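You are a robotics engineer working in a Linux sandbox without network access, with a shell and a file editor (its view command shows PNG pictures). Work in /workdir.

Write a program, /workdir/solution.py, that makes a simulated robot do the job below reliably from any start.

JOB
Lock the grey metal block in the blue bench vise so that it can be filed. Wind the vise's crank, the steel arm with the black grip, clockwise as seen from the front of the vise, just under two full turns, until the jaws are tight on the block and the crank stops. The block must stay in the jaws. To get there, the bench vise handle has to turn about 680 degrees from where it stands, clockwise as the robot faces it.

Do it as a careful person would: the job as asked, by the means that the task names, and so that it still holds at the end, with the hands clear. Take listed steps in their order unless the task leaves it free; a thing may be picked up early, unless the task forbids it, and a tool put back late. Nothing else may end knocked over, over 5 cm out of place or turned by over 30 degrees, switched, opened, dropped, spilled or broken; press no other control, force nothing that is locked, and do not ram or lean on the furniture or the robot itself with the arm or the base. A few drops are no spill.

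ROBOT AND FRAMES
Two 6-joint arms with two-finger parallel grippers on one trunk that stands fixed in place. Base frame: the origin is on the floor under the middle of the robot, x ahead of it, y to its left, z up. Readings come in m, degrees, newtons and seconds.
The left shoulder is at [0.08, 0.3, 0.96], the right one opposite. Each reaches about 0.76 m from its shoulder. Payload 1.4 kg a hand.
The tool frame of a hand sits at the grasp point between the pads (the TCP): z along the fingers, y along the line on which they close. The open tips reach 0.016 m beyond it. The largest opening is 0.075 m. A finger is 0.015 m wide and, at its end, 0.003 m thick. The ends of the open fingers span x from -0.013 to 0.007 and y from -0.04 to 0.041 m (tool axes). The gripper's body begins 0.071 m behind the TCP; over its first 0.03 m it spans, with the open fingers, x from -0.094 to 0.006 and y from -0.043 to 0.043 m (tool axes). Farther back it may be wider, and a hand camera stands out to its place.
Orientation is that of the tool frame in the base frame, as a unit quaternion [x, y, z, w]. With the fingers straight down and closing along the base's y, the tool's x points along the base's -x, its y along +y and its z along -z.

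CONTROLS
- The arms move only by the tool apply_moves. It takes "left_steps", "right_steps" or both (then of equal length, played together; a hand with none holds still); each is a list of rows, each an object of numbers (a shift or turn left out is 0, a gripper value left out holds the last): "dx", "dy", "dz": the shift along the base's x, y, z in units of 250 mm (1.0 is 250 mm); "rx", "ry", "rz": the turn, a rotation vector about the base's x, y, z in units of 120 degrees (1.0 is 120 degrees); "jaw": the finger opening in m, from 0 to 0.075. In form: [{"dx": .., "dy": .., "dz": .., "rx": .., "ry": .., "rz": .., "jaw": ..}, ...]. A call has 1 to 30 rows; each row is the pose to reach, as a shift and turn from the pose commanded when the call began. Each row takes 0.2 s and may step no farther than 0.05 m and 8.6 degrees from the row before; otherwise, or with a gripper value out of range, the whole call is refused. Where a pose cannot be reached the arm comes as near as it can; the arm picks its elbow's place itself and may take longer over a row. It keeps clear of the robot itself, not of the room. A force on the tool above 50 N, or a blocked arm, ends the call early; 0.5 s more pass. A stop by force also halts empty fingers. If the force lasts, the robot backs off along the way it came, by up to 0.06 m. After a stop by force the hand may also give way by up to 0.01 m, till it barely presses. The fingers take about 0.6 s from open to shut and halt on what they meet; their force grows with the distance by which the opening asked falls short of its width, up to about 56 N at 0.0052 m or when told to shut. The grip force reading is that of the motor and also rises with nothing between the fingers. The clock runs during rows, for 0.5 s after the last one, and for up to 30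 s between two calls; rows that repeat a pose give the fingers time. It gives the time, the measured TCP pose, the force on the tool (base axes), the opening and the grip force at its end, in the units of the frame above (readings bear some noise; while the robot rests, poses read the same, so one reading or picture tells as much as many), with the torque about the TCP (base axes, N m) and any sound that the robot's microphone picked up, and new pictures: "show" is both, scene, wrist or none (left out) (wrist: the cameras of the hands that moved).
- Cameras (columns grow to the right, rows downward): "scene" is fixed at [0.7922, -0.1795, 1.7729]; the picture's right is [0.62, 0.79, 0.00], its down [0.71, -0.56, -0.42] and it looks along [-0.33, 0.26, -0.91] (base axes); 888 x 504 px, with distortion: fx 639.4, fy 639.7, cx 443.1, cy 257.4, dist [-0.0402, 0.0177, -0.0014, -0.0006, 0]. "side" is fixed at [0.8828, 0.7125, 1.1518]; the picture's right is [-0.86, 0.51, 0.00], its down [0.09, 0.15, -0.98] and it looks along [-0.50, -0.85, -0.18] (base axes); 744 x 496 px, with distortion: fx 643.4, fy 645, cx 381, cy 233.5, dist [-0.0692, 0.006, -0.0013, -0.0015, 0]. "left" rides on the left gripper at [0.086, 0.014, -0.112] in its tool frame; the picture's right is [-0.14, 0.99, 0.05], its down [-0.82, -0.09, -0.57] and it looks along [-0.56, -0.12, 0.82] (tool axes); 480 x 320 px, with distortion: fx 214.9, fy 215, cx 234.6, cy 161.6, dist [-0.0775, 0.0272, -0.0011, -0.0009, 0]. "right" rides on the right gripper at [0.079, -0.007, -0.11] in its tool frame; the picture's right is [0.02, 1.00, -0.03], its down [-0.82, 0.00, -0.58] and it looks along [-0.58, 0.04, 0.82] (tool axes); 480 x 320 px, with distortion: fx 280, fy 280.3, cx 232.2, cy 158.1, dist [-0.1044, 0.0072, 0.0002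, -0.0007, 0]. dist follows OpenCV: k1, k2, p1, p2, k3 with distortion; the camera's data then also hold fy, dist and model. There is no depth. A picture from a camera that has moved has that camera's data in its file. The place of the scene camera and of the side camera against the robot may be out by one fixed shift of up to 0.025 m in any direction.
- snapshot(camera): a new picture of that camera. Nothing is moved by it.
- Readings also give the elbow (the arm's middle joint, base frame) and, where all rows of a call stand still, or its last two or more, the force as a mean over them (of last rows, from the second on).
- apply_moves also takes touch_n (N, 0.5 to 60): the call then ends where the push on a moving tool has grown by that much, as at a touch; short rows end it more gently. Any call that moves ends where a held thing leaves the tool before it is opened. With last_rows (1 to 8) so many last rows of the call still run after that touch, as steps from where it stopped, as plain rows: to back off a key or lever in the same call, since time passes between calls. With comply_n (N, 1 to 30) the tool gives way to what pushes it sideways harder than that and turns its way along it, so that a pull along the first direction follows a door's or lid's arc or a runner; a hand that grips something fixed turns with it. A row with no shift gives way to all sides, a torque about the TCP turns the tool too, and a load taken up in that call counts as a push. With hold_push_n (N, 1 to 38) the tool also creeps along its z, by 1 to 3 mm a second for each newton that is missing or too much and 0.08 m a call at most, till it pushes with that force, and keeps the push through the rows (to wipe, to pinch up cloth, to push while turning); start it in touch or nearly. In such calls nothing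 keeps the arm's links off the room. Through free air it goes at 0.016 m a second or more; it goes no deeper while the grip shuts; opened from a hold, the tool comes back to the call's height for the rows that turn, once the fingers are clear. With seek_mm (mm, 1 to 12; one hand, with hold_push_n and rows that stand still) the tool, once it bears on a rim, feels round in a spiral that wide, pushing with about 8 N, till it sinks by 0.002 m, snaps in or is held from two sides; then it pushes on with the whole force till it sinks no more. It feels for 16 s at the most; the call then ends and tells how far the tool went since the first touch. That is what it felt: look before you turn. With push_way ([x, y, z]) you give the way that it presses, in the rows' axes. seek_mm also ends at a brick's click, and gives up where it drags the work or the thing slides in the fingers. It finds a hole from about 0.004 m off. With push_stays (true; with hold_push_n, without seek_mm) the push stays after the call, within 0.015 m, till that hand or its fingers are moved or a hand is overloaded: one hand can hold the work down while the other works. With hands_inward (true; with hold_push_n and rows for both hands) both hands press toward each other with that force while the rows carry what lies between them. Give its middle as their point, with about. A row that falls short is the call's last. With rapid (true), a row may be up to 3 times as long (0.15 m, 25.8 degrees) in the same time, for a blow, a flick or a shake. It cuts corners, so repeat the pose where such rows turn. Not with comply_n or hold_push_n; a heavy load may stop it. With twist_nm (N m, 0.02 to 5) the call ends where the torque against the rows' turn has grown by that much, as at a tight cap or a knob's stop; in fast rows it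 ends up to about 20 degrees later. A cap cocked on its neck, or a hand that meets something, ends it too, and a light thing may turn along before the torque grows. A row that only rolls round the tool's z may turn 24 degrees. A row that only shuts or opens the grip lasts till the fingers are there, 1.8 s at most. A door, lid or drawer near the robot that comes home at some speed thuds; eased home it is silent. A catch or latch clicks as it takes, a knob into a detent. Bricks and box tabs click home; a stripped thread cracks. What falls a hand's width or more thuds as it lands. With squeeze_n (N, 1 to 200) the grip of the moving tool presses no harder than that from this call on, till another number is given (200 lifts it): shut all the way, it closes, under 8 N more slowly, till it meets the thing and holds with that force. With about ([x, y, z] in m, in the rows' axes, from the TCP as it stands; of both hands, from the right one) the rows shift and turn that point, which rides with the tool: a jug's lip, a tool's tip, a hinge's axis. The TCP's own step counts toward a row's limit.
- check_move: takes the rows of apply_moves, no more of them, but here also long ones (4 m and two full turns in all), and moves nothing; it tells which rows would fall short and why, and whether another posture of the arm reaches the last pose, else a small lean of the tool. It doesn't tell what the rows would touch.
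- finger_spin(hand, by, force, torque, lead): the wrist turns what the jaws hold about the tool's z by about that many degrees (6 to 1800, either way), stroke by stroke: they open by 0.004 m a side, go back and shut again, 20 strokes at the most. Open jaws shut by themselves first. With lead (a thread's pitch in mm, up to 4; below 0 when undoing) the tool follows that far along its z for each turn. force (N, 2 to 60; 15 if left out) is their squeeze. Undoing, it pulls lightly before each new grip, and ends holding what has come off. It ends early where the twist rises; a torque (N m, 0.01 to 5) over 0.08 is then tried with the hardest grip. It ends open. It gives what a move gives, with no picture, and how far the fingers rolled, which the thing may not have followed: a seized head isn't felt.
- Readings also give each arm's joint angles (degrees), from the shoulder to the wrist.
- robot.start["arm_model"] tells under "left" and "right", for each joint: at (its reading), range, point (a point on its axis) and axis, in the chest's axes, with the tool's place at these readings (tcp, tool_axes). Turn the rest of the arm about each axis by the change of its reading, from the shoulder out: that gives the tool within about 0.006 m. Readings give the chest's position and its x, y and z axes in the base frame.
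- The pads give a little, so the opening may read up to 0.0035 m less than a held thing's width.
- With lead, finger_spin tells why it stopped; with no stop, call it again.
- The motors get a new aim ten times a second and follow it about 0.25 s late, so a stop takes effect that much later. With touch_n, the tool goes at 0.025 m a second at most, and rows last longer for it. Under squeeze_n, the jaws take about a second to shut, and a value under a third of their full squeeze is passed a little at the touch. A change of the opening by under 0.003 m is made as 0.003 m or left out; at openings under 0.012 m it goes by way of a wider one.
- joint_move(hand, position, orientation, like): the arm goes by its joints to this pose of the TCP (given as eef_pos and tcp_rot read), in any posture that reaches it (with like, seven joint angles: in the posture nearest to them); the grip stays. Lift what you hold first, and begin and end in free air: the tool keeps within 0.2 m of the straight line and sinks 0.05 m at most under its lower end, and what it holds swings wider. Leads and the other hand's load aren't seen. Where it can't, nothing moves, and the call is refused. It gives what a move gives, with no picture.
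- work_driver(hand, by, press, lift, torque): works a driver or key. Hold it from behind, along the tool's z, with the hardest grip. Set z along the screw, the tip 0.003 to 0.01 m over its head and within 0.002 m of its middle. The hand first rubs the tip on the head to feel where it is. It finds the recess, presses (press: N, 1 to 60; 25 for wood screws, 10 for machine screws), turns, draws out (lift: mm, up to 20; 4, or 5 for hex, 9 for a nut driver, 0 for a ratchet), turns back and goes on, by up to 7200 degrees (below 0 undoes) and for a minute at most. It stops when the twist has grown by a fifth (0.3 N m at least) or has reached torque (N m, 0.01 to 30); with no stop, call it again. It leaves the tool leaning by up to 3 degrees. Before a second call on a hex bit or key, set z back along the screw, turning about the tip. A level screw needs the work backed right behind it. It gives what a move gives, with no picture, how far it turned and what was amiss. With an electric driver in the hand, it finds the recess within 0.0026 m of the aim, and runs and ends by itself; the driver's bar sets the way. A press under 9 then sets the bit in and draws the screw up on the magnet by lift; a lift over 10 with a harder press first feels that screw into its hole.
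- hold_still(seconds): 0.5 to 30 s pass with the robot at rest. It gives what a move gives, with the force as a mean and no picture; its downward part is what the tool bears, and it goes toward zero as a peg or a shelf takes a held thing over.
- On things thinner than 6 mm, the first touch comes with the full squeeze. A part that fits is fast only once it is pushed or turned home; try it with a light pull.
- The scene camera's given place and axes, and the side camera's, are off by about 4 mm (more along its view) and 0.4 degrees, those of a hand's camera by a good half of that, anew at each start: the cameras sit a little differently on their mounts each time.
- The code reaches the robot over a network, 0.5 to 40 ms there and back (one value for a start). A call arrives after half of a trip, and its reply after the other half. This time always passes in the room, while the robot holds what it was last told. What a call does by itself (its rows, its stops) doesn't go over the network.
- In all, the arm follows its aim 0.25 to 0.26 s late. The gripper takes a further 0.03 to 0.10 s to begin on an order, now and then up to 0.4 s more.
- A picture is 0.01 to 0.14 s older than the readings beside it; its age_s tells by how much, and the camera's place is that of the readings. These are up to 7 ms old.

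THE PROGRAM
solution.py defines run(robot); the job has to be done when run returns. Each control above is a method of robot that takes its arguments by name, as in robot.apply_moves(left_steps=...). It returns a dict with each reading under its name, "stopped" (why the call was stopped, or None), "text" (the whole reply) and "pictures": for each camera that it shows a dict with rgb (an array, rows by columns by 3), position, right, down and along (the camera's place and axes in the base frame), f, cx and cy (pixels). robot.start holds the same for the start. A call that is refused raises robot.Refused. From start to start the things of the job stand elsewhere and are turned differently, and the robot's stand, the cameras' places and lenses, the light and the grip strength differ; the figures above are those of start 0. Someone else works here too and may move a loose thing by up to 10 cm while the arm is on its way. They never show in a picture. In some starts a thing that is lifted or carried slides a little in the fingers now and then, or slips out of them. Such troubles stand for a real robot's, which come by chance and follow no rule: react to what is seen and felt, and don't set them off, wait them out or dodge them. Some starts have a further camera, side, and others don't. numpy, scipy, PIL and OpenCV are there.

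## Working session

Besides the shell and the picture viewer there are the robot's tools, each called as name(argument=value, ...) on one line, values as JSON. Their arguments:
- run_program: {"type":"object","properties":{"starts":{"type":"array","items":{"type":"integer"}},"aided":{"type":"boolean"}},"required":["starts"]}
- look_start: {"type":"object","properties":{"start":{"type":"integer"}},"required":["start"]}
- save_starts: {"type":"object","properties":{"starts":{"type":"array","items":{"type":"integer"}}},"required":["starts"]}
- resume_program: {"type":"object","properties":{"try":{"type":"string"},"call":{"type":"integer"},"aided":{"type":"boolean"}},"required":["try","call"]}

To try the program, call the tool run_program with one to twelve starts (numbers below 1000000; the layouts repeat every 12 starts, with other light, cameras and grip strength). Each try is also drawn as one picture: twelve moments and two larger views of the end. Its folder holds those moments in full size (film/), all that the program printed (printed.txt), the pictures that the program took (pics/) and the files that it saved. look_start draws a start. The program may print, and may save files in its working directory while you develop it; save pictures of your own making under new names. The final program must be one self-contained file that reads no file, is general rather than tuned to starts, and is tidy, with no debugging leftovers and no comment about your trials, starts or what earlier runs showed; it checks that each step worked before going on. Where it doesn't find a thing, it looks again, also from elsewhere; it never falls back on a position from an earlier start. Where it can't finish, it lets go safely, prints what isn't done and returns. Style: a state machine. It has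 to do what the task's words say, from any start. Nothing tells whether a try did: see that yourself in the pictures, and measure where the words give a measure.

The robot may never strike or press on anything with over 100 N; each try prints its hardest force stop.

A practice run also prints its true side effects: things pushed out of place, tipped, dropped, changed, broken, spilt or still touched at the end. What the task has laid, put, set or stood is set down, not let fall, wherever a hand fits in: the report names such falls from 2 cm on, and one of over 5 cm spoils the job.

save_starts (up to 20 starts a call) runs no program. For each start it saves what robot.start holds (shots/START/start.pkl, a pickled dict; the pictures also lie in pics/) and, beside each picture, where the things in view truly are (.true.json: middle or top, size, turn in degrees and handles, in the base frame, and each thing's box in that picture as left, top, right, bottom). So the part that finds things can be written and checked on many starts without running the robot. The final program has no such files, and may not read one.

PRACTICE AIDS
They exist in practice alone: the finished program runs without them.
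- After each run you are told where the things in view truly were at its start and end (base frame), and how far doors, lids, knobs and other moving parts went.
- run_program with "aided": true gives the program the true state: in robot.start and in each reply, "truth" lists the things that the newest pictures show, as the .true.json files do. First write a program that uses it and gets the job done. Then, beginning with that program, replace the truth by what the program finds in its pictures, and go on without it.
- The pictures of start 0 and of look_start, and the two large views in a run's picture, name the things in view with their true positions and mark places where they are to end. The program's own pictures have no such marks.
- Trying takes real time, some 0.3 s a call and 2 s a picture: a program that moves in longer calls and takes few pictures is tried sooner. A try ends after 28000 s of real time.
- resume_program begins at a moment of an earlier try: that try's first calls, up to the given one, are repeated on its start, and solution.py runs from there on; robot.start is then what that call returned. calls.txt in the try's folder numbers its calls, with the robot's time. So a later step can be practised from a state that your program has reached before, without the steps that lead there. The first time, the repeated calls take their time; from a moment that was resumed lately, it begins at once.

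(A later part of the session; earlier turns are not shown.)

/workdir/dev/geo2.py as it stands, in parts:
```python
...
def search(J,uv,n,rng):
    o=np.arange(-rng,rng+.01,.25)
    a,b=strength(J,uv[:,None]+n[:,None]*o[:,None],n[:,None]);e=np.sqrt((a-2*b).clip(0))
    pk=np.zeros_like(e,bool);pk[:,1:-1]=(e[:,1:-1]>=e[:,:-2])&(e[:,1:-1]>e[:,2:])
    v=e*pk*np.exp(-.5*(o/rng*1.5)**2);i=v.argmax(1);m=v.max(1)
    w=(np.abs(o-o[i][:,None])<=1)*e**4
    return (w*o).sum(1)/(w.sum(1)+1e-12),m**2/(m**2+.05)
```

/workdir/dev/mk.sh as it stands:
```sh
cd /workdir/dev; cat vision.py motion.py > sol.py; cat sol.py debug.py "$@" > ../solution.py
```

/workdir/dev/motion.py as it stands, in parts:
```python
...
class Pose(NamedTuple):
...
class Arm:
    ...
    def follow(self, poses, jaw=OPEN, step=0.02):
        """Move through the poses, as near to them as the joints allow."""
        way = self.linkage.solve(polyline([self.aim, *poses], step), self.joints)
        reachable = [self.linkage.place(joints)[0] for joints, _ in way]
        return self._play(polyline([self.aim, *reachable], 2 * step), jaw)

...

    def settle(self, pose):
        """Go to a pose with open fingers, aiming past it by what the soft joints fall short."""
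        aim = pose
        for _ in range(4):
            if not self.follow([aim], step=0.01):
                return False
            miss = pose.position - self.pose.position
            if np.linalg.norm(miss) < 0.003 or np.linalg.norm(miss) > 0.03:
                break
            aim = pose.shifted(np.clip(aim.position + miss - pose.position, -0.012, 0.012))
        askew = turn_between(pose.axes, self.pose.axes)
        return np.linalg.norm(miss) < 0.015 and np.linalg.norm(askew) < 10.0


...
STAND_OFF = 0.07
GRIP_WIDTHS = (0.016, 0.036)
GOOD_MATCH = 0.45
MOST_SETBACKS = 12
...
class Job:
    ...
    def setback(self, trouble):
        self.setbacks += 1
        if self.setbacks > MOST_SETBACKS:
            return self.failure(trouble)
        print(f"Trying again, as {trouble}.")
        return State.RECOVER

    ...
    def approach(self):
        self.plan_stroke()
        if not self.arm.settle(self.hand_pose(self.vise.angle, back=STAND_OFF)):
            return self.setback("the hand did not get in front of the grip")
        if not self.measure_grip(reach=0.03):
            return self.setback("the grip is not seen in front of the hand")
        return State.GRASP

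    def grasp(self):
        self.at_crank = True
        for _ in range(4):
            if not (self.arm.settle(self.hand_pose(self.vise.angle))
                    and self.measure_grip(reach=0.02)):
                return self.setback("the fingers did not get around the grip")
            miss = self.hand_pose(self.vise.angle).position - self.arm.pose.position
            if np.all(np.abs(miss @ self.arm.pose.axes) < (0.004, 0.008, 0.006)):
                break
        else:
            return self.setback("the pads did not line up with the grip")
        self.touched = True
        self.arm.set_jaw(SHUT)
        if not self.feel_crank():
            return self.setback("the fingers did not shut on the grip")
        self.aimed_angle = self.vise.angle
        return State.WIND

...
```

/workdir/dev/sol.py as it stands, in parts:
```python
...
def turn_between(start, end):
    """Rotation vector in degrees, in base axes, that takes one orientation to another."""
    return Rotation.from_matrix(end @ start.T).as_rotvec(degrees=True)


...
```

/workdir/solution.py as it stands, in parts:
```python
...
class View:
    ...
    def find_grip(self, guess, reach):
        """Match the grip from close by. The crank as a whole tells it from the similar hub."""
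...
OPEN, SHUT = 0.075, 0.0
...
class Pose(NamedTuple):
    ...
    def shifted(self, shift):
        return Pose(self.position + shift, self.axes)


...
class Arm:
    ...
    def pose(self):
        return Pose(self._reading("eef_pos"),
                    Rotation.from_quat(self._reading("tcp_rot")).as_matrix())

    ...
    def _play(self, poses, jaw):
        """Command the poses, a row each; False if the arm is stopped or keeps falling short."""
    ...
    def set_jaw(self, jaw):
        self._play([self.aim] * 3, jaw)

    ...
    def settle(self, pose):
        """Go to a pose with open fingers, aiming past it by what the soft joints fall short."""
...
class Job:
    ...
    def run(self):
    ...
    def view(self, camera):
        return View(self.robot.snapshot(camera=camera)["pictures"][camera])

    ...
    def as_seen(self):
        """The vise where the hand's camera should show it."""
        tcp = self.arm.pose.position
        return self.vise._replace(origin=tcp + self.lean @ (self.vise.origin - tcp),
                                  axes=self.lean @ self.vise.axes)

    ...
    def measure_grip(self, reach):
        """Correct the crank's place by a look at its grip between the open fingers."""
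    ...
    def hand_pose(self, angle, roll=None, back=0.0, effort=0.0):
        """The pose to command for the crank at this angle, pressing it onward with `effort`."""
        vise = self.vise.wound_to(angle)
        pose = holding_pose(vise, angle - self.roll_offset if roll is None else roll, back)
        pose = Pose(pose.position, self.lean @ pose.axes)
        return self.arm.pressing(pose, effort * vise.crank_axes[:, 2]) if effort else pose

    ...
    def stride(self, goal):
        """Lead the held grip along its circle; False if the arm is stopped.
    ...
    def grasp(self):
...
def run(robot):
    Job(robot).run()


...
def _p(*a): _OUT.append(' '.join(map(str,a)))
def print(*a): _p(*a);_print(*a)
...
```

View /workdir/m.png

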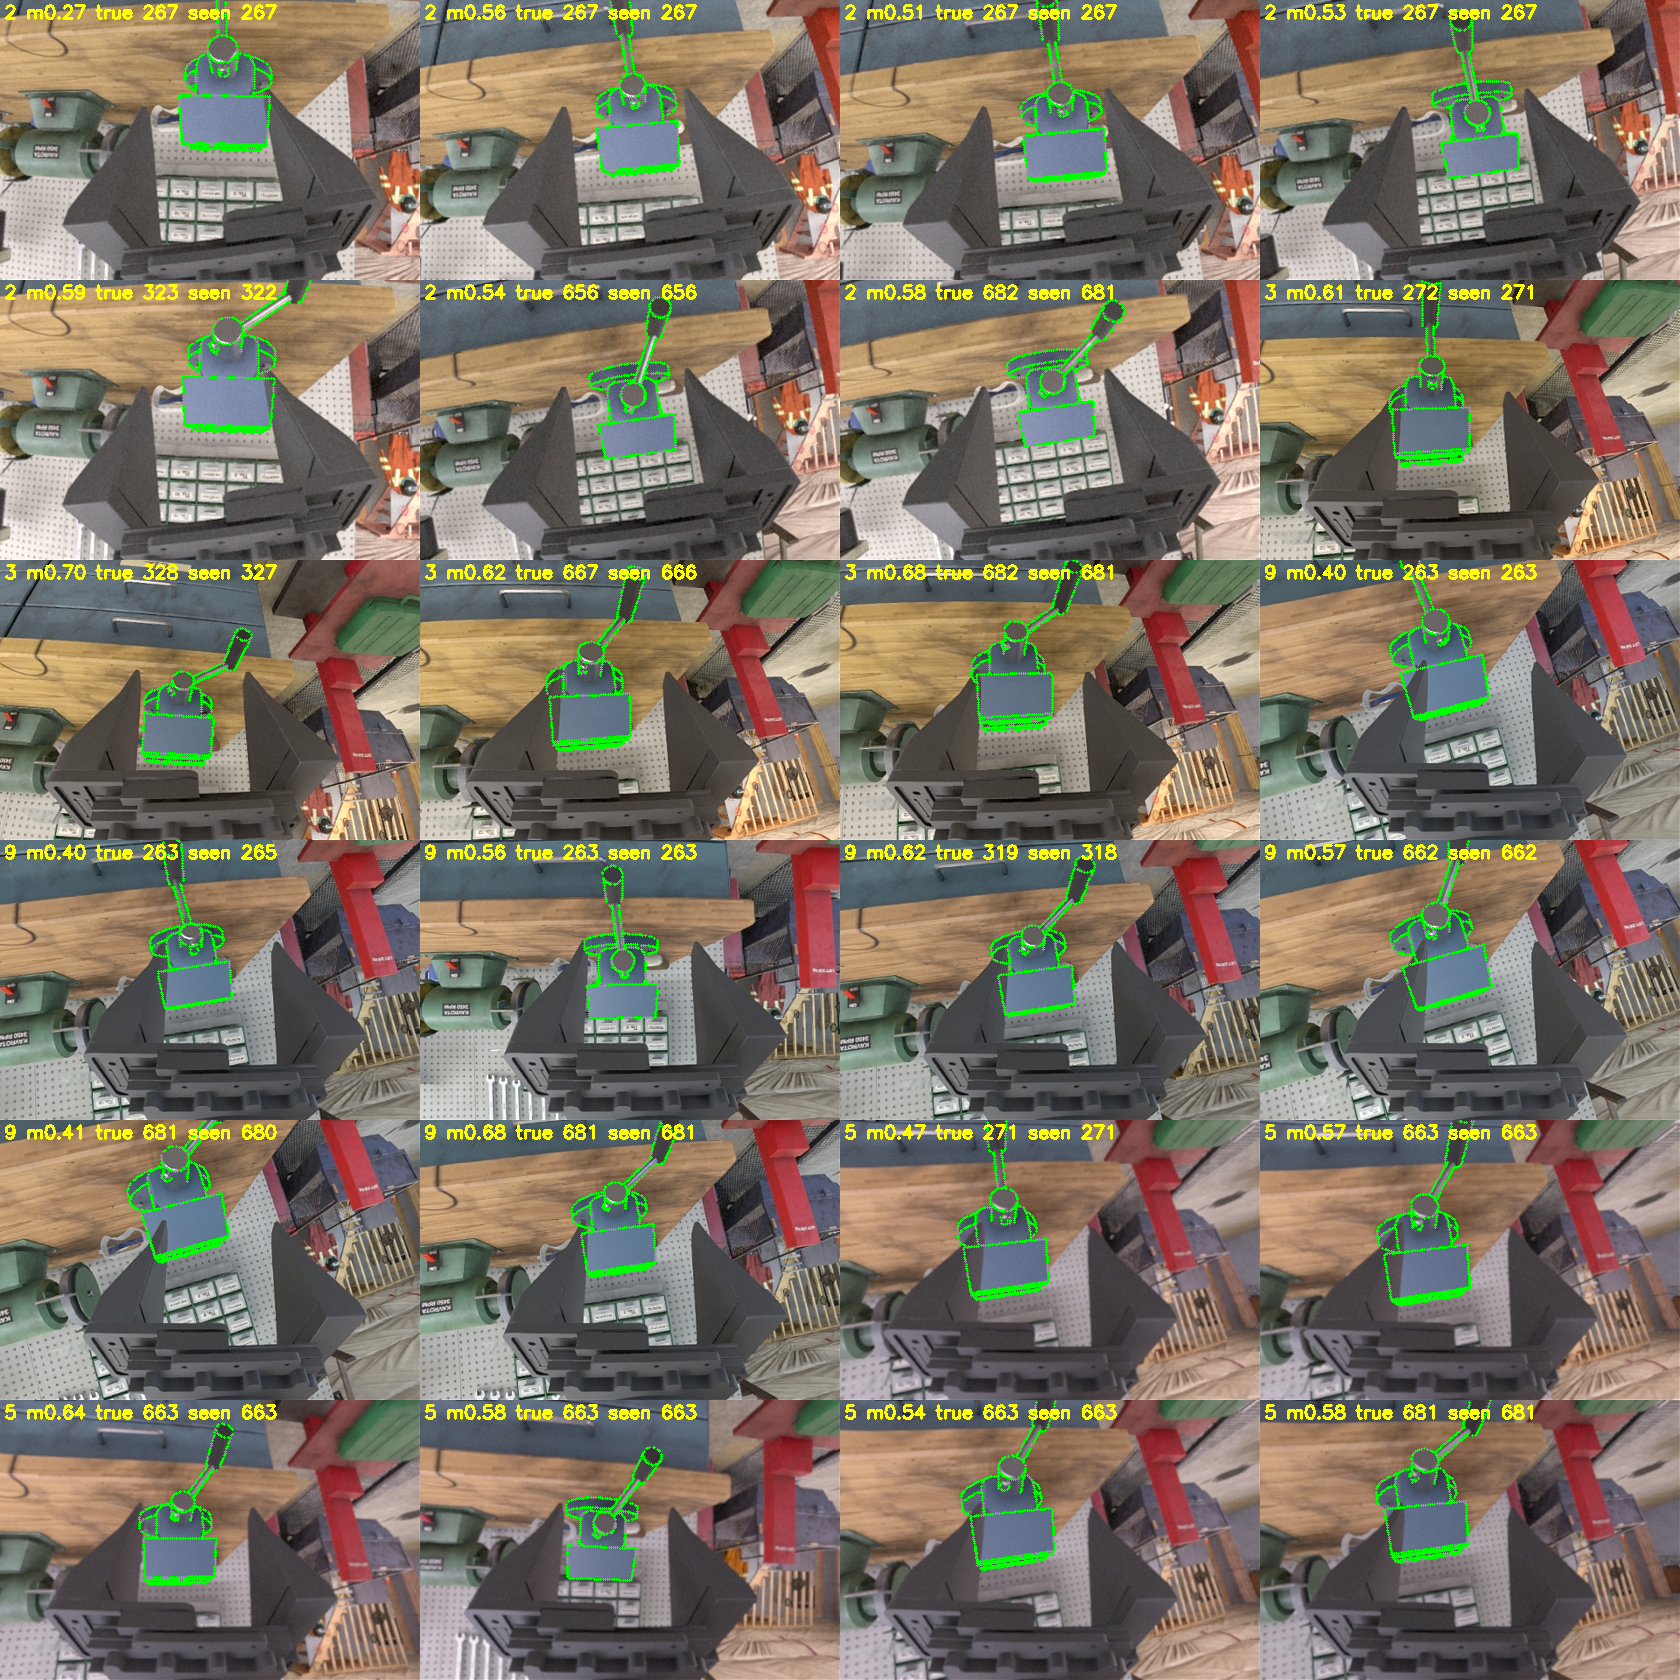

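```bash
cd /workdir && grep -v " wind " runs/023_start2/log.txt | sed -n 20,62p | cut -c1-220
```

```text
    find_grip match 0.84 crank 0.79 dgrip [ 1.7 -2.7  3.8] drot [ 0.2  1.8 -0.7] ang 81.7 in tool [-5.1 -1.7  4.1]
 50.2 grasp     l ang 80.5 [81.1] err [ 2.5 -6.5 -1.5] rot [ 0.1 -0.  -0.4] F [ 3.9 -0.5  0.8] op 21.9 eff 0.0 tilt [ 0.  -0.4] O [665.7  -9.6 942.6]
 58.7 open_hand l ang 180.6 [178.7] err [ 0.2  0.5 -4. ] rot [-0.3 -0.1  0.2] F [-1.  -0.6 -0.7] op 75.0 eff 0.0 tilt [1.6 1.7] O [667.4  -9.8 942.6]
 64.5 regrip    l ang 180.6 [178.7] err [-1.4  2.  -5.2] rot [0.1 0.1 0. ] F [-4.9 -2.4 -2.8] op 75.0 eff 0.0 tilt [ 0. -0.] O [667.4  -9.8 942.6]
    find_grip match 0.79 crank 0.79 dgrip [-0.8  3.3 -2.8] drot [-0.7 -2.2 -0.4] ang 180.6 in tool [-6.5  5.5  0.6]
 68.3 grasp     l ang 181.8 [177.4] err [-0.9  1.8 -3.5] rot [0.3 0.1 0.1] F [ 0.5  1.3 -0.5] op 21.9 eff 0.0 tilt [0.1 0. ] O [666.6  -6.6 942.7]
Trying again, as the grip has left the fingers.
 75.8 open_hand l ang 238.7 [267.0] err [-1.9  7.7  3.3] rot [ 0.4 -0.4  0.8] F [ 1.7  3.6 -0.9] op 74.7 eff 0.0 tilt [-0.4  0.8] O [667.6  -6.6 942.7]
 77.6 recover   l ang 238.7 [267.0] err [0.8 5.  5.4] rot [ 0.8 -0.2  0.9] F [2.8 3.4 0. ] op 74.7 eff 0.0 tilt [-0.2  0.9] O [667.6  -6.6 942.7]
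    find_vise_near match 0.27 crank 0.27 dgrip [-7.9 44.1 -9.5] drot [-0.8  0.2  0.3] ang 266.7 in tool [ 61.5  30.5 176. ]
    find_vise_near match 0.56 crank 0.56 dgrip [-9.5 43.3 -9.6] drot [-0.9  0.2  0.3] ang 266.7 in tool [ 10.3   5.7 193.8]
 85.0 inspect   l ang 266.7 [267.0] err [0.6 0.4 0.6] rot [-0.2  0.3  0.1] F [-5.8  3.5  4.2] op 74.7 eff 0.0 tilt [ 0.1 47.1] O [655.2  -3.  944.8]
    find_grip match 0.76 crank 0.72 dgrip [ 15.6 -10.5  -4.3] drot [-0.4 -1.  -1.3] ang 266.7 in tool [ 1.9 -8.8 88.3]
 90.8 approach  l ang 266.7 [267.0] err [ 0.5 -2.7  0. ] rot [-0.3 -0.1  0.2] F [-2.3 -2.   1.6] op 74.7 eff 0.0 tilt [-0.   0.2] O [671.4 -13.1 941.7]
    find_grip match 0.76 crank 0.76 dgrip [2.5 3.9 5.4] drot [-0.1 -1.  -0.4] ang 266.7 in tool [-11.9   2.4   3.6]
    find_grip match 0.79 crank 0.79 dgrip [-7.7  0.9 -8.8] drot [-0.2 -1.9 -0.4] ang 266.7 in tool [ 6.8  0.6 -5.7]
    find_grip match 0.76 crank 0.76 dgrip [ 5.6 -4.7 10.1] drot [-0.2 -0.8 -0.3] ang 266.7 in tool [-20.6  -6.3   8.4]
    find_grip match 0.77 crank 0.77 dgrip [-3.1  1.3 -6.2] drot [ 0.1  0.9 -1.2] ang 266.7 in tool [ 3.1  1.3 -2. ]
Trying again, as the pads did not line up with the grip.
103.6 grasp     l ang 266.7 [267.0] err [-1.3 11.1  3.7] rot [ 0.2 -0.1  1. ] F [-0.5  1.4  0.3] op 74.7 eff 0.0 tilt [-0.1  1. ] O [668.6 -11.7 942. ]
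105.4 open_hand l ang 266.7 [267.0] err [-1.3 11.2  3.7] rot [ 0.2 -0.1  1. ] F [-0.8  1.9  1.2] op 74.7 eff 0.0 tilt [-0.1  1. ] O [668.6 -11.7 942. ]
107.2 recover   l ang 266.7 [267.0] err [0.3 7.8 1.9] rot [0.6 0.1 0.7] F [ 4.4  3.1 -2.7] op 74.7 eff 0.0 tilt [0.1 0.7] O [668.6 -11.7 942. ]
    find_vise_near match 0.51 crank 0.51 dgrip [-11.6  11.5   3.7] drot [ 0.3 -0.2  0.3] ang 266.6 in tool [  2.7  13.4 185.4]
110.0 inspect   l ang 266.6 [267.0] err [ 0.3  1.  -0.7] rot [ 0.4  0.3 -0.3] F [ 3.8 -1.4 -2.9] op 74.7 eff 0.0 tilt [-0.  47.5] O [655.9  -1.6 944.5]
    find_grip match 0.74 crank 0.72 dgrip [ 25.5 -14.4   0. ] drot [ 0.1  1.3 -0.6] ang 266.6 in tool [ -4.7 -11.5  98.8]
116.8 approach  l ang 266.6 [267.0] err [ 1.5 -4.4 -0.5] rot [-0.3 -0.1 -0.1] F [-0.1 -2.7  0.5] op 74.7 eff 0.0 tilt [-0.1 -0.1] O [681.7 -15.4 946.5]
    find_grip match 0.72 crank 0.72 dgrip [-9.   7.9  0.7] drot [-0.  -0.2 -0.9] ang 266.6 in tool [-5.5  7.7 -7.6]
    find_grip match 0.76 crank 0.76 dgrip [-6.  -0.1 -8.1] drot [-0.3 -1.8 -0.8] ang 266.6 in tool [ 8.5  1.  -3.7]
    find_grip match 0.76 crank 0.76 dgrip [ 4.4 -4.5  8.2] drot [-0.1 -0.7 -0.8] ang 266.6 in tool [-14.5  -5.6   6.6]
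    find_grip match 0.81 crank 0.81 dgrip [-2.5  0.7 -3.8] drot [ 0.   1.5 -1.2] ang 266.6 in tool [ 0.6  0.4 -0.6]
Trying again, as the pads did not line up with the grip.
130.2 grasp     l ang 266.6 [267.0] err [-2.  11.2  4. ] rot [0.2 0.1 0.7] F [0.2 2.7 0.7] op 74.7 eff 0.0 tilt [0.  0.7] O [668.8 -11.8 942.5]
131.9 open_hand l ang 266.6 [267.0] err [-1.7 10.9  3.8] rot [0.2 0.1 0.7] F [-1.   1.5  0.5] op 74.7 eff 0.0 tilt [0.  0.7] O [668.8 -11.8 942.5]
133.6 recover   l ang 266.6 [267.0] err [1.8 8.  1.1] rot [0.7 0.1 0.7] F [ 3.4  3.1 -2.5] op 74.7 eff 0.0 tilt [0.  0.7] O [668.8 -11.8 942.5]
    find_vise_near match 0.53 crank 0.68 dgrip [-8.5  9.8 -0.2] drot [ 0.6 -0.3 -0.2] ang 266.7 in tool [ -5.2   3.  162.3]
136.1 inspect   l ang 266.7 [267.0] err [ 0.6 -3.6 -1.8] rot [ 0.   0.3 -0.8] F [ 3.5 -2.1 -3.8] op 74.7 eff 0.0 tilt [-3.1 38.3] O [659.7  -3.2 941.1]
    find_grip match 0.78 crank 0.77 dgrip [ 22.8 -11.9   3.6] drot [ 0.2  1.6 -0.6] ang 266.7 in tool [-6.3 -8.2 95.1]
140.9 approach  l ang 266.7 [267.0] err [ 0.4 -2.6 -1.1] rot [-0.2  0.4  0.1] F [-1.3 -3.   0.6] op 74.7 eff 0.0 tilt [0.4 0.1] O [682.5 -14.4 946.5]
    find_grip match 0.77 crank 0.77 dgrip [-16.    6.7  -6.9] drot [-0.3 -1.5  0.5] ang 266.7 in tool [  2.5   5.3 -13.7]
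    find_grip match 0.85 crank 0.85 dgrip [ 3.1 -3.7  3.9] drot [-0.3  1.9 -1.1] ang 266.7 in tool [-2.8 -3.3  5. ]
150.8 grasp     l ang 268.5 [267.5] err [ 1.2 -3.2 -1. ] rot [-0.3  0.3 -0. ] F [-0.8  0.5  0.5] op 21.7 eff 0.0 tilt [ 0.3 -0. ] O [669.8 -11.8 942.5]
Trying again, as the grip has left the fingers.
156.9 open_hand l ang 295.0 [323.2] err [-1.   6.  -4.1] rot [-0.5  0.1  0.4] F [ 3.1  1.5 -3.6] op 75.0 eff 0.0 tilt [0.2 0.4] O [670.2 -11.8 942.5]
```

```bash
cd /workdir/dev && cat > exp_step.py <<'E'

class _Stop(Exception):pass
def _main():
    J=_J;stride=J.stride;marks=[250];grasp=J.grasp;n=[0]
    def s(goal):
        r=stride(goal)
        if marks and goal>marks[0]:marks.pop(0);J.arm.set_jaw(OPEN)
        return r
    def look():
        g=J.as_seen();seen=J.view(J.arm.hand).find_grip(g,0.02);p=J.arm.pose
        return (seen.grip-p.position)@p.axes*1000
    def probe():
        a=J.arm;a.settle(J.hand_pose(J.vise.angle));J.measure_grip(0.02)
        p0=a.pose;a0=a.aim;g0=look();out=[]
        for size,rows,seq in((0.003,1,[1,1,1,1,-1,-1,-1,-1,-1,-1,-1,1,1,1]),(0.007,1,[1,1,-1,-1,-1,1,1,-1,-1]),(0.007,4,[1,1,-1,-1,-1,1,1,-1,-1])):
            _p('STEP',size,rows)
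            for k in seq:
                d=p0.axes[:,0]*size*k
                a._play([a.aim.shifted(d*(i+1)/rows) for i in range(rows)],OPEN)
                g=look()
                _p('STEP aim %5.1f'%((a.aim.position-a0.position)@p0.axes[:,0]*1000),'read',(a.pose.position-p0.position)@p0.axes*1000,'seen',g0-g)
    def g():
        n[0]+=1
        if n[0]==1 or not marks:
            J.at_crank=True;probe()
        if not marks: raise _Stop
        return grasp()
    J.stride=s;J.grasp=g
    try:J.run()
    except _Stop:pass
E
sh mk.sh exp_step.py && python3 -c "import ast;ast.parse(open('/workdir/solution.py').read());print('ok')"
```

```text
ok
```

run_program(starts=[2,5], aided=true)

```text
start 2: the program ran to its end; ended at 168 s after 175 calls; force stops 0; side effects: the hand isn't clear of vise screw; picture: runs/024_start2/film.png
truly, at the start (base frame, m): bench vise handle middle [0.609, 0.029, 0.948], turned to -180.0 degrees (shut -4620.0, open 2880.0); aluminium block middle [0.74, -0.017, 0.998], turned -94.0 degrees; bench vise jaw middle [0.728, -0.016, 0.966], slid to -0.003 (shut -0.077, open 0.048)
truly, at the end (base frame, m): bench vise handle middle [0.61, -0.012, 0.912], turned to 83.7 degrees (shut -4620.0, open 2880.0); aluminium block middle [0.743, -0.017, 0.998], turned -94.0 degrees; bench vise jaw middle [0.733, -0.016, 0.966], slid to 0.0014 (shut -0.077, open 0.048); machine bench spark plug drawer middle [0.922, -0.12, 0.74], slid to 0.0 (shut 0.0, open 0.368); machine bench socket drawer middle [0.922, -0.12, 0.609], slid to 0.0 (shut 0.0, open 0.368)
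truly, parts that move: bench vise handle turns from -4620 (shut) to 2880 (open) degrees: -180 at the start, -180 to 83.7 on the way, 83.7 at the end; bench vise jaw slides from -77 (shut) to 48 (open) mm: -3 at the start, -3 to 1.4 on the way, 1.4 at the end; machine bench spark plug drawer slides from 0 (shut) to 368 (open) mm: 0 at the start, 0 to 0 on the way, 0 at the end; machine bench socket drawer slides from 0 (shut) to 368 (open) mm: 0 at the start, 0 to 0 on the way, 0 at the end
Trying again, as the grip has left the fingers.

start 5: the program ran to its end; ended at 168 s after 178 calls; force stops 0; side effects: the hand isn't clear of vise screw; picture: runs/024_start5/film.png
truly, at the start (base frame, m): bench vise handle middle [0.612, -0.004, 0.945], turned to -180.0 degrees (shut -4620.0, open 2880.0); aluminium block middle [0.742, -0.056, 0.995], turned -96.0 degrees; bench vise jaw middle [0.73, -0.055, 0.963], slid to -0.003 (shut -0.077, open 0.048)
truly, at the end (base frame, m): bench vise handle middle [0.612, -0.041, 0.908], turned to 90.9 degrees (shut -4620.0, open 2880.0); aluminium block middle [0.745, -0.057, 0.995], turned -96.0 degrees; bench vise jaw middle [0.734, -0.055, 0.963], slid to 0.0015 (shut -0.077, open 0.048); machine bench spark plug drawer middle [0.919, -0.167, 0.737], slid to 0.0 (shut 0.0, open 0.368); machine bench socket drawer middle [0.919, -0.167, 0.606], slid to 0.0 (shut 0.0, open 0.368)
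truly, parts that move: bench vise handle turns from -4620 (shut) to 2880 (open) degrees: -180 at the start, -180.8 to 90.9 on the way, 90.9 at the end; bench vise jaw slides from -77 (shut) to 48 (open) mm: -3 at the start, -3 to 1.5 on the way, 1.5 at the end; machine bench spark plug drawer slides from 0 (shut) to 368 (open) mm: 0 at the start, 0 to 0 on the way, 0 at the end; machine bench socket drawer slides from 0 (shut) to 368 (open) mm: 0 at the start, 0 to 0 on the way, 0 at the end
Trying again, as the grip has left the fingers.
```

```bash
cd /workdir && paste <(grep STEP runs/024_start2/log.txt | cut -c6- | awk '{printf "%-66s\n",$0}') <(grep STEP runs/024_start5/log.txt | cut -c16-)
```

```text
0.003 1                                                           	
aim   3.0 read [ 1.2  0.5 -0.1] seen [-0.9  0.2  0.7]             	read [1.5 3.  0.6] seen [1.1 3.7 0.5]
aim   6.0 read [ 3.1 -1.   0.4] seen [ 1.6 -1.3  0.9]             	read [ 4.8 11.5  0.4] seen [ 3.4 13.2  0.3]
aim   9.0 read [ 6.4 -2.6  1.3] seen [ 5.8 -3.1  1.4]             	read [ 9.1 16.4 -0.1] seen [ 7.7 19.3  0.9]
aim  12.0 read [ 8.8 -3.9  1.1] seen [ 7.1 -4.4  2.2]             	read [11.  15.6  0.4] seen [ 9.6 17.9  0.5]
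aim   9.0 read [ 7.9 -4.   1.3] seen [ 8.4 -4.1  1.2]             	read [10.6 15.6  0.1] seen [ 9.4 17.5  1. ]
aim   6.0 read [ 6.4 -4.   2. ] seen [ 7.9 -3.8  1.6]             	read [5.8 4.2 0.7] seen [7.4 5.  2.6]
aim   3.0 read [ 4.4 -4.4  2.6] seen [ 6.7 -4.3  2.3]             	read [ 2.8 -2.2  1.6] seen [ 4.7 -2.2  4. ]
aim   0.0 read [ 1.7 -4.2  3.3] seen [ 3.  -4.3  3.2]             	read [-0.  -1.   1.6] seen [ 2.  -1.1  4.3]
aim  -3.0 read [-0.8 -2.2  3. ] seen [ 0.9 -2.5  2.7]             	read [-2.8 -2.5  2. ] seen [-0.7 -2.9  4.5]
aim  -6.0 read [-4.9 -0.4  2.4] seen [-6.7 -0.1  4. ]             	read [-7.5 -1.8  2.1] seen [-5.8 -2.4  4.8]
aim  -9.0 read [-7.8 -0.1  3.6] seen [-9.1  0.1  5.1]             	read [-9.9 -1.6  2.7] seen [-8.8 -1.7  6. ]
aim  -6.0 read [-6.3 -0.1  2.8] seen [-9.1 -0.1  4.3]             	read [-7.6  6.6  2.3] seen [-7.3  7.5  4.7]
aim  -3.0 read [-5.3  0.3  2.4] seen [-9.3  0.   4.5]             	read [-4.5 15.   1.5] seen [-5.3 16.   3.5]
aim   0.0 read [-3.   0.1  2. ] seen [-7.6 -0.2  4.1]             	read [-1.7 15.7  1. ] seen [-3.1 17.5  1.5]
0.007 1                                                           	
aim   7.0 read [ 4.3 -1.1  0.5] seen [ 1.3 -1.3  1.9]             	read [ 4.1 15.6 -0.1] seen [ 2.4 17.4 -0.1]
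aim  14.0 read [10.6 -4.3  1.3] seen [10.1 -4.6  1.4]             	read [12.  16.3  0.4] seen [11.1 19.   0.1]
aim   7.0 read [ 8.4 -5.4  2.3] seen [10.1 -5.6  2.2]             	read [6.8 5.3 0.5] seen [8.2 6.4 2.6]
aim   0.0 read [ 0.3 -2.9  3.4] seen [-0.8 -3.1  4.7]             	read [-1.  -3.8  1.7] seen [ 1.1 -4.2  4.5]
aim  -7.0 read [-6.7 -0.7  2.6] seen [-8.4 -0.6  4. ]             	read [-7.9 -0.9  1.6] seen [-6.5 -1.3  4.6]
aim   0.0 read [-4.  -0.6  1.8] seen [-8.7 -1.   4.2]             	read [-1.6 13.6  1.1] seen [-3.  15.3  1.8]
aim   7.0 read [ 5.6 -2.   0.3] seen [ 4.7 -2.4  0.4]             	read [ 5.5 14.7 -0.7] seen [ 4.  17.2 -1. ]
aim   0.0 read [ 2.4 -2.5  1.5] seen [ 1.8 -2.5  2.3]             	read [-0.7 -1.9  1. ] seen [ 0.  -2.2  1.7]
aim  -7.0 read [-6.  -1.6  2.9] seen [-7.2 -1.8  4.1]             	read [-6.9 -2.   2.5] seen [-5.5 -2.4  5.3]
0.007 4                                                           	
aim   0.0 read [-2.7 -1.2  2.2] seen [-7.  -1.5  4.2]             	read [-0.6 14.4  1.3] seen [-2.1 15.8  2.9]
aim   7.0 read [ 4.6 -2.   0.6] seen [ 2.9 -2.5  1.3]             	read [ 4.4 15.2 -0. ] seen [ 2.6 16.9 -0. ]
aim   0.0 read [ 1.7 -2.8  1.4] seen [ 3.8 -2.7  0.7]             	read [1.1 6.7 0.8] seen [0.8 7.2 1.1]
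aim  -7.0 read [-6.5 -2.   3.2] seen [-8.  -2.2  4.6]             	read [-6.8 -0.3  2.3] seen [-5.6 -0.6  4.9]
aim -14.0 read [-13.5   0.4   3.6] seen [-15.8   0.5   5.6]       	read [-14.   -1.6   2.5] seen [-13.7  -2.3   6.7]
aim  -7.0 read [-9.7  0.9  2.4] seen [-14.7   0.7   4.8]          	read [-7.7 15.7  1.4] seen [-9.6 17.1  3.3]
aim   0.0 read [-2.7  0.1  0.9] seen [-7.5 -0.4  2.8]             	read [-2.5 16.1  0.2] seen [-5.  17.6  0.7]
aim  -7.0 read [-7.3 -0.3  2.3] seen [-9.  -0.5  3.6]             	read [-8.6  0.3  0.5] seen [-8.   0.   2.5]
aim -14.0 read [-13.1  -0.6   3.7] seen [-15.2  -0.9   5.8]       	read [-14.5  -1.1   2.8] seen [-14.3  -1.8   6.8]
0.003 1                                                           	
aim   3.0 read [ 2.1 -0.3  0.3] seen [-5.2 -0.5  5.3]             	read [-0.9  0.7 -0. ] seen [-1.1  0.3  0.2]
aim   6.0 read [ 5.4 -0.1  0.8] seen [-0.3 -0.3  4.3]             	read [ 0.2  0.8 -0. ] seen [-0.2  0.2  0.6]
aim   9.0 read [8.5 0.2 1.2] seen [3.1 1.4 4.3]                   	read [4.4 0.1 0.1] seen [ 4.5  0.3 -0. ]
aim  12.0 read [12.6 -0.3  1. ] seen [13.1  1.2  1.8]             	read [7.4 1.  1. ] seen [7.6 1.4 2.3]
aim   9.0 read [12.1  0.   1.2] seen [7.  0.8 5. ]                	read [7.  1.  0.8] seen [7.8 1.3 3.5]
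aim   6.0 read [12.1  0.1  1.2] seen [7.5 0.6 4.5]                	read [7.  0.7 1.2] seen [8.4 1.3 3.4]
aim   3.0 read [12.1  0.4  1.1] seen [7.8 1.5 4.3]                	read [6.8 1.  0.8] seen [7.1 1.3 3.4]
aim   0.0 read [10.9  0.6  1.3] seen [7.2 0.9 4.4]                	read [5.7 0.4 1. ] seen [5.9 0.9 1. ]
aim  -3.0 read [7.1 0.2 1.8] seen [2.9 0.5 5.3]                   	read [3.  0.5 0.9] seen [3.6 1.1 0.6]
aim  -6.0 read [4.8 0.3 1.8] seen [-0.2  0.4  5.3]                	read [0.3 0.4 0.6] seen [0.5 0.3 1. ]
aim  -9.0 read [-0.8  0.1  1.5] seen [-5.1  0.4  4.8]             	read [-4.3  0.8  0.7] seen [-3.6  0.6  0.3]
aim  -6.0 read [-0.4 -0.1  1.5] seen [ 0.3 -0.3  1.9]             	read [-4.   1.   0.5] seen [-3.6  0.5  0.3]
aim  -3.0 read [-0.3 -0.2  1.4] seen [-5.2  0.5  5. ]             	read [-3.9  1.2  0.2] seen [-2.8  0.6 -0.2]
aim   0.0 read [-0.9 -0.3  1.6] seen [-5.5  0.2  5. ]             	read [-3.5  0.7  0.5] seen [-3.6  0.7  0. ]
0.007 1                                                           	
aim   7.0 read [5.4 0.1 1.2] seen [-0.9  0.4  5.1]                	read [2.2 0.5 0.6] seen [1.8 0.5 0.5]
aim  14.0 read [15.2  0.8  0.7] seen [18.3  2.9  0.2]             	read [ 9.6  0.6 -0.3] seen [9.  0.5 2.2]
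aim   7.0 read [14.3  2.   1.7] seen [16.7  3.1  1.1]             	read [8.6 0.8 0.6] seen [9.7 1.  2.4]
aim   0.0 read [10.2  1.7  1.6] seen [5.2 2.  5.5]                	read [7.1 0.7 0.7] seen [10.1  0.7  2.4]
aim  -7.0 read [1.9 0.1 1.8] seen [-2.3 -0.   5.1]                	read [-3.4  1.1  1.3] seen [-3.   1.   0.9]
aim   0.0 read [2.5 0.4 1.6] seen [-5.2  1.1  7.2]                	read [-3.1  1.1  1.2] seen [-3.   0.9  0.8]
aim   7.0 read [4.4 0.1 1.7] seen [-0.8  0.5  5.5]                	read [1.  1.4 0.9] seen [0.7 1.1 1.3]
aim   0.0 read [5.8 1.  1.8] seen [0.5 1.2 5.7]                   	read [0.2 1.2 0.9] seen [0.5 0.8 1. ]
aim  -7.0 read [4.2 0.9 1.6] seen [-0.2  0.7  5.1]                	read [-0.1  1.9  0.2] seen [-0.3  1.   1. ]
0.007 4                                                           	
aim   0.0 read [4.6 0.5 1.3] seen [-0.8  0.7  5.3]                	read [0.4 1.1 0.7] seen [0.5 0.8 0.8]
aim   7.0 read [ 5.4 -0.   1.3] seen [2.  0.8 4.2]                	read [1.9 1.2 0.7] seen [1.8 0.7 1. ]
aim   0.0 read [5.6 0.4 1.9] seen [0.4 0.9 5.9]                   	read [1.2 1.  0.9] seen [1.6 0.6 1.1]
aim  -7.0 read [4.4 0.3 1.5] seen [-0.4  0.9  5.7]                	read [-0.7  0.9  1.3] seen [-0.2  1.   1. ]
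aim -14.0 read [-3.7  0.1  2. ] seen [-7.7 -0.2  5.3]             	read [-9.2  1.7  1.1] seen [-8.7  1.2  1. ]
aim  -7.0 read [-2.7 -0.3  1.6] seen [-2.5 -0.5  2.2]             	read [-8.7  1.7  1.1] seen [-7.9  1.3  0.6]
aim   0.0 read [-2.1 -0.6  1.6] seen [-2.4 -0.6  2.1]             	read [-6.5  1.2  1.1] seen [-6.5  1.1  0.5]
aim  -7.0 read [-0.4  0.1  1.8] seen [0.4 0.3 2.3]                	read [-7.   1.4  1. ] seen [-6.6  1.1  0.6]
aim -14.0 read [-2.1  0.2  1.6] seen [-9.6  0.7  7.6]             	read [-8.4  1.   1.4] seen [-7.1  0.9  0.9]
```

```bash
cd /workdir/dev && cp motion.py motion_before_nudge.py && python3 - <<'E'
s=open('motion.py').read()
a=s.index('    def settle(self, pose):');b=s.index('\n\n# ---',a)
s=s[:a]+'''    def go_to(self, pose):
        """Go gently to a pose with open fingers; False if the hand comes to rest far from it."""
        return (self.follow([pose], step=0.01)
                and np.linalg.norm(pose.position - self.pose.position) < 0.03
                and np.linalg.norm(turn_between(pose.axes, self.pose.axes)) < 10.0)
'''+s[b:]
s=s.replace('self.arm.settle(self.hand_pose(self.vise.angle, back=STAND_OFF))','self.arm.go_to(self.hand_pose(self.vise.angle, back=STAND_OFF))')
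old=s[s.index('        for _ in range(4):\n            if not (self.arm.settle'):s.index('        else:\n            return self.setback("the pads')]
new='''        aim = self.hand_pose(self.vise.angle)
        for _ in range(12):
            if not (self.arm.go_to(aim) and self.measure_grip(reach=0.02)):
                return self.setback("the fingers did not get around the grip")
            wanted = self.hand_pose(self.vise.angle)
            miss = wanted.position - self.arm.pose.position
            if np.all(np.abs(miss @ self.arm.pose.axes) < PAD_TOLERANCE):
                break
            aim = Pose(aim.position + 0.6 * miss, wanted.axes)  # joints stick, then overshoot
'''
s=s.replace(old,new)
s=s.replace('GRIP_WIDTHS = (0.016, 0.036)\n','PAD_TOLERANCE = (0.004, 0.010, 0.006)   # how far off the grip may lie, in tool axes\nGRIP_WIDTHS = (0.016, 0.036)\n')
assert 'settle' not in s
open('motion.py','w').write(s)
E
cat > t18.py <<'E'
import sys,re
for r in sys.argv[1:]:
    T=open(f'/workdir/runs/{r}/log.txt').read().split('\n');cur=[];out=[]
    for t in T:
        if 'find_grip' in t: cur.append(re.search(r'in tool \[(.*?)\]',t)[1].split() if 'in tool' in t else None)
        elif re.search(r' approach ',t): cur=[]
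        elif re.search(r' grasp ',t):
            out.append((int(float(re.search(r'ang (\S+)',t)[1])),len(cur),cur));cur=[]
    print(r,[(a,n) for a,n,_ in out])
    for a,n,c in out:
        if n>5: print('    ',a,' | '.join(' '.join('%.0f'%float(v) for v in x) for x in c))
E
sh mk.sh exp_slips.py && python3 -c "import ast;ast.parse(open('/workdir/solution.py').read());print('ok')"; grep -n "def grasp" -A22 sol.py
```

```text
ok
854:    def grasp(self):
855-        self.at_crank = True
856-        aim = self.hand_pose(self.vise.angle)
857-        for _ in range(12):
858-            if not (self.arm.go_to(aim) and self.measure_grip(reach=0.02)):
859-                return self.setback("the fingers did not get around the grip")
860-            wanted = self.hand_pose(self.vise.angle)
861-            miss = wanted.position - self.arm.pose.position
862-            if np.all(np.abs(miss @ self.arm.pose.axes) < PAD_TOLERANCE):
863-                break
864-            aim = Pose(aim.position + 0.6 * miss, wanted.axes)  # joints stick, then overshoot
865-        else:
866-            return self.setback("the pads did not line up with the grip")
867-        self.touched = True
868-        self.arm.set_jaw(SHUT)
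869-        if not self.feel_crank():
870-            return self.setback("the fingers did not shut on the grip")
871-        self.aimed_angle = self.vise.angle
872-        return State.WIND
873-
874-    def wind(self):
875-        before, stroke_end = self.vise.angle, self.roll_offset + HALF_TURN / 2
876-        if self.turned > EXPECTED_TURN + HALF_TURN:
```

run_program(starts=[2,5,9,0,7,22], aided=true)

```text
start 2: the program ran to its end; ended at 226 s after 154 calls; force stops 0; side effects: none; picture: runs/025_start2/film.png
truly, at the start (base frame, m): bench vise handle middle [0.609, 0.029, 0.948], turned to -180.0 degrees (shut -4620.0, open 2880.0); aluminium block middle [0.74, -0.017, 0.998], turned -94.0 degrees; bench vise jaw middle [0.728, -0.016, 0.966], slid to -0.003 (shut -0.077, open 0.048)
truly, at the end (base frame, m): bench vise handle middle [0.619, 0.02, 0.925], turned to 501.2 degrees (shut -4620.0, open 2880.0); aluminium block middle [0.744, -0.017, 0.998], turned -94.0 degrees
truly, parts that move: bench vise handle turns from -4620 (shut) to 2880 (open) degrees: -180 at the start, -180 to 501.2 on the way, 501.2 at the end; bench vise jaw slides from -77 (shut) to 48 (open) mm: -3 at the start, -3 to 8.4 on the way, 8.4 at the end; machine bench spark plug drawer slides from 0 (shut) to 368 (open) mm: 0 at the start, 0 to 0 on the way, 0 at the end; machine bench socket drawer slides from 0 (shut) to 368 (open) mm: 0 at the start, 0 to 0 on the way, 0 at the end; bench grinder stone wheel turns from 0 (shut) to 360 (open) degrees: 0 at the start, 0 to 0 on the way, 0 at the end
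FAULT slips
Trying again, as the grip has left the fingers.
Trying again, as the grip has left the fingers.
Trying again, as the grip has left the fingers.
Trying again, as the grip has left the fingers.
Trying again, as the grip has left the fingers.
The crank stands at its stop, after 682 degrees.
Done: the block is locked in the jaws.

start 5: the program ran to its end; ended at 224 s after 156 calls; force stops 0; side effects: none; picture: runs/025_start5/film.png
truly, at the start (base frame, m): bench vise handle middle [0.612, -0.004, 0.945], turned to -180.0 degrees (shut -4620.0, open 2880.0); aluminium block middle [0.742, -0.056, 0.995], turned -96.0 degrees; bench vise jaw middle [0.73, -0.055, 0.963], slid to -0.003 (shut -0.077, open 0.048)
truly, at the end (base frame, m): bench vise handle middle [0.622, -0.014, 0.922], turned to 501.2 degrees (shut -4620.0, open 2880.0); aluminium block middle [0.745, -0.057, 0.995], turned -96.0 degrees; bench vise jaw middle [0.741, -0.056, 0.963], slid to 0.0084 (shut -0.077, open 0.048)
truly, parts that move: bench vise handle turns from -4620 (shut) to 2880 (open) degrees: -180 at the start, -182.2 to 501.2 on the way, 501.2 at the end; bench vise jaw slides from -77 (shut) to 48 (open) mm: -3 at the start, -3 to 8.4 on the way, 8.4 at the end; machine bench spark plug drawer slides from 0 (shut) to 368 (open) mm: 0 at the start, 0 to 0 on the way, 0 at the end; machine bench socket drawer slides from 0 (shut) to 368 (open) mm: 0 at the start, 0 to 0 on the way, 0 at the end; bench grinder stone wheel turns from 0 (shut) to 360 (open) degrees: 0 at the start, 0 to 0 on the way, 0 at the end
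FAULT slips
Trying again, as the grip has left the fingers.
Trying again, as the grip has left the fingers.
Trying again, as the grip has left the fingers.
Trying again, as the grip has left the fingers.
Trying again, as the grip has left the fingers.
The crank stands at its stop, after 681 degrees.
Done: the block is locked in the jaws.

start 9: the program ran to its end; ended at 232 s after 161 calls; force stops 0; side effects: none; picture: runs/025_start9/film.png
truly, at the start (base frame, m): bench vise handle middle [0.639, 0.0, 0.954], turned to -180.0 degrees (shut -4620.0, open 2880.0); aluminium block middle [0.769, -0.051, 1.004], turned -96.0 degrees; bench vise jaw middle [0.757, -0.05, 0.972], slid to -0.003 (shut -0.077, open 0.048)
truly, at the end (base frame, m): bench vise handle middle [0.649, -0.009, 0.931], turned to 501.2 degrees (shut -4620.0, open 2880.0); aluminium block middle [0.772, -0.052, 1.004], turned -96.0 degrees; lift table pump handle middle [0.312, 0.825, 0.791], turned to 0.0 degrees (shut 0.0, open 40.0)
truly, parts that move: bench vise handle turns from -4620 (shut) to 2880 (open) degrees: -180 at the start, -180 to 501.2 on the way, 501.2 at the end; bench vise jaw slides from -77 (shut) to 48 (open) mm: -3 at the start, -3 to 8.4 on the way, 8.4 at the end; lift table pump handle turns from 0 (shut) to 40 (open) degrees: 0 at the start, 0 to 0 on the way, 0 at the end; machine bench spark plug drawer slides from 0 (shut) to 368 (open) mm: 0 at the start, 0 to 0 on the way, 0 at the end; machine bench socket drawer slides from 0 (shut) to 368 (open) mm: 0 at the start, 0 to 0 on the way, 0 at the end; bench grinder stone wheel turns from 0 (shut) to 360 (open) degrees: 0 at the start, 0 to 0 on the way, 0 at the end
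FAULT slips
Trying again, as the grip has left the fingers.
Trying again, as the grip has left the fingers.
Trying again, as the grip has left the fingers.
Trying again, as the grip has left the fingers.
Trying again, as the grip has left the fingers.
The crank stands at its stop, after 683 degrees.
Done: the block is locked in the jaws.

start 0: the program ran to its end; ended at 222 s after 163 calls; force stops 0; side effects: none; picture: runs/025_start0/film.png
truly, at the start (base frame, m): bench vise handle middle [0.605, 0.071, 0.947], turned to -180.0 degrees (shut -4620.0, open 2880.0); aluminium block middle [0.74, 0.036, 0.997], turned -89.0 degrees; bench vise jaw middle [0.728, 0.036, 0.966], slid to -0.003 (shut -0.077, open 0.048)
truly, at the end (base frame, m): bench vise handle middle [0.616, 0.063, 0.925], turned to 501.3 degrees (shut -4620.0, open 2880.0); aluminium block middle [0.743, 0.036, 0.997], turned -89.0 degrees; bench vise jaw middle [0.739, 0.036, 0.966], slid to 0.0084 (shut -0.077, open 0.048)
truly, parts that move: bench vise handle turns from -4620 (shut) to 2880 (open) degrees: -180 at the start, -180 to 501.3 on the way, 501.3 at the end; bench vise jaw slides from -77 (shut) to 48 (open) mm: -3 at the start, -3 to 8.4 on the way, 8.4 at the end; machine bench spark plug drawer slides from 0 (shut) to 368 (open) mm: 0 at the start, 0 to 0 on the way, 0 at the end; machine bench socket drawer slides from 0 (shut) to 368 (open) mm: 0 at the start, 0 to 0 on the way, 0 at the end; bench grinder stone wheel turns from 0 (shut) to 360 (open) degrees: 0 at the start, 0 to 0 on the way, 0 at the end
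FAULT slips
    !! apply_moves ["left hand out of reach, approached as far as the arm can: row 1 (row 1: the arm can't take that pose from this posture; short by 0.0 m and 3.0 degrees)"]
Trying again, as the grip has left the fingers.
Trying again, as the grip has left the fingers.
    !! apply_moves ["left hand out of reach, approached as far as the arm can: row 1 (row 1: the arm can't take that pose from this posture; short by 0.0 m and 3.0 degrees)"]
Trying again, as the grip has left the fingers.
    !! apply_moves ["left hand out of reach, approached as far as the arm can: row 1 (row 1: the arm can't take that pose from this posture; short by 0.0 m and 3.0 degrees)"]
Trying again, as the grip has left the fingers.
    !! apply_moves ["left hand out of reach, approached as far as the arm can: row 1 (row 1: the arm can't take that pose from this posture; short by 0.0 m and 3.0 degrees)"]
Trying again, as the grip has left the fingers.
The crank stands at its stop, after 681 degrees.
Done: the block is locked in the jaws.

start 7: the program ran to its end; ended at 217 s after 151 calls; force stops 0; side effects: none; picture: runs/025_start7/film.png
truly, at the start (base frame, m): bench vise handle middle [0.567, -0.021, 0.959], turned to -180.0 degrees (shut -4620.0, open 2880.0); aluminium block middle [0.702, -0.059, 1.009], turned -90.0 degrees; bench vise jaw middle [0.69, -0.059, 0.978], slid to -0.003 (shut -0.077, open 0.048)
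truly, at the end (base frame, m): bench vise handle middle [0.579, -0.03, 0.937], turned to 501.3 degrees (shut -4620.0, open 2880.0); aluminium block middle [0.705, -0.059, 1.009], turned -90.0 degrees; bench vise jaw middle [0.701, -0.059, 0.978], slid to 0.0084 (shut -0.077, open 0.048); lift table pump handle middle [0.157, 0.765, 0.796], turned to 0.0 degrees (shut 0.0, open 40.0)
truly, parts that move: bench vise handle turns from -4620 (shut) to 2880 (open) degrees: -180 at the start, -180.1 to 501.3 on the way, 501.3 at the end; bench vise jaw slides from -77 (shut) to 48 (open) mm: -3 at the start, -3 to 8.4 on the way, 8.4 at the end; lift table pump handle turns from 0 (shut) to 40 (open) degrees: 0 at the start, 0 to 0 on the way, 0 at the end; lift table release knob turns from 0 (shut) to 90 (open) degrees: 0 at the start, 0 to 0 on the way, 0 at the end; machine bench spark plug drawer slides from 0 (shut) to 368 (open) mm: 0 at the start, 0 to 0 on the way, 0 at the end; machine bench socket drawer slides from 0 (shut) to 368 (open) mm: 0 at the start, 0 to 0 on the way, 0 at the end; bench grinder stone wheel turns from 0 (shut) to 360 (open) degrees: 0 at the start, 0 to 0 on the way, 0 at the end
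FAULT slips
Trying again, as the grip has left the fingers.
Trying again, as the grip has left the fingers.
Trying again, as the grip has left the fingers.
Trying again, as the grip has left the fingers.
Trying again, as the grip has left the fingers.
The crank stands at its stop, after 681 degrees.
Done: the block is locked in the jaws.

start 22: the program ran to its end; ended at 214 s after 148 calls; force stops 0; side effects: none; picture: runs/025_start22/film.png
truly, at the start (base frame, m): bench vise handle middle [0.609, -0.069, 0.946], turned to -180.0 degrees (shut -4620.0, open 2880.0); aluminium block middle [0.74, -0.117, 0.996], turned -95.0 degrees; bench vise jaw middle [0.728, -0.116, 0.964], slid to -0.003 (shut -0.077, open 0.048)
truly, at the end (base frame, m): bench vise handle middle [0.62, -0.078, 0.923], turned to 501.2 degrees (shut -4620.0, open 2880.0); aluminium block middle [0.744, -0.117, 0.996], turned -95.0 degrees; bench vise jaw middle [0.74, -0.117, 0.964], slid to 0.0084 (shut -0.077, open 0.048); lift table release knob middle [0.415, 0.672, 0.574], turned to 0.0 degrees (shut 0.0, open 90.0)
truly, parts that move: bench vise handle turns from -4620 (shut) to 2880 (open) degrees: -180 at the start, -180 to 501.2 on the way, 501.2 at the end; bench vise jaw slides from -77 (shut) to 48 (open) mm: -3 at the start, -3 to 8.4 on the way, 8.4 at the end; lift table release knob turns from 0 (shut) to 90 (open) degrees: 0 at the start, 0 to 0 on the way, 0 at the end; machine bench spark plug drawer slides from 0 (shut) to 368 (open) mm: 0 at the start, 0 to 0 on the way, 0 at the end; machine bench socket drawer slides from 0 (shut) to 368 (open) mm: 0 at the start, 0 to 0 on the way, 0 at the end
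FAULT slips
Trying again, as the grip has left the fingers.
Trying again, as the grip has left the fingers.
Trying again, as the grip has left the fingers.
Trying again, as the grip has left the fingers.
Trying again, as the grip has left the fingers.
The crank stands at its stop, after 680 degrees.
Done: the block is locked in the jaws.
```

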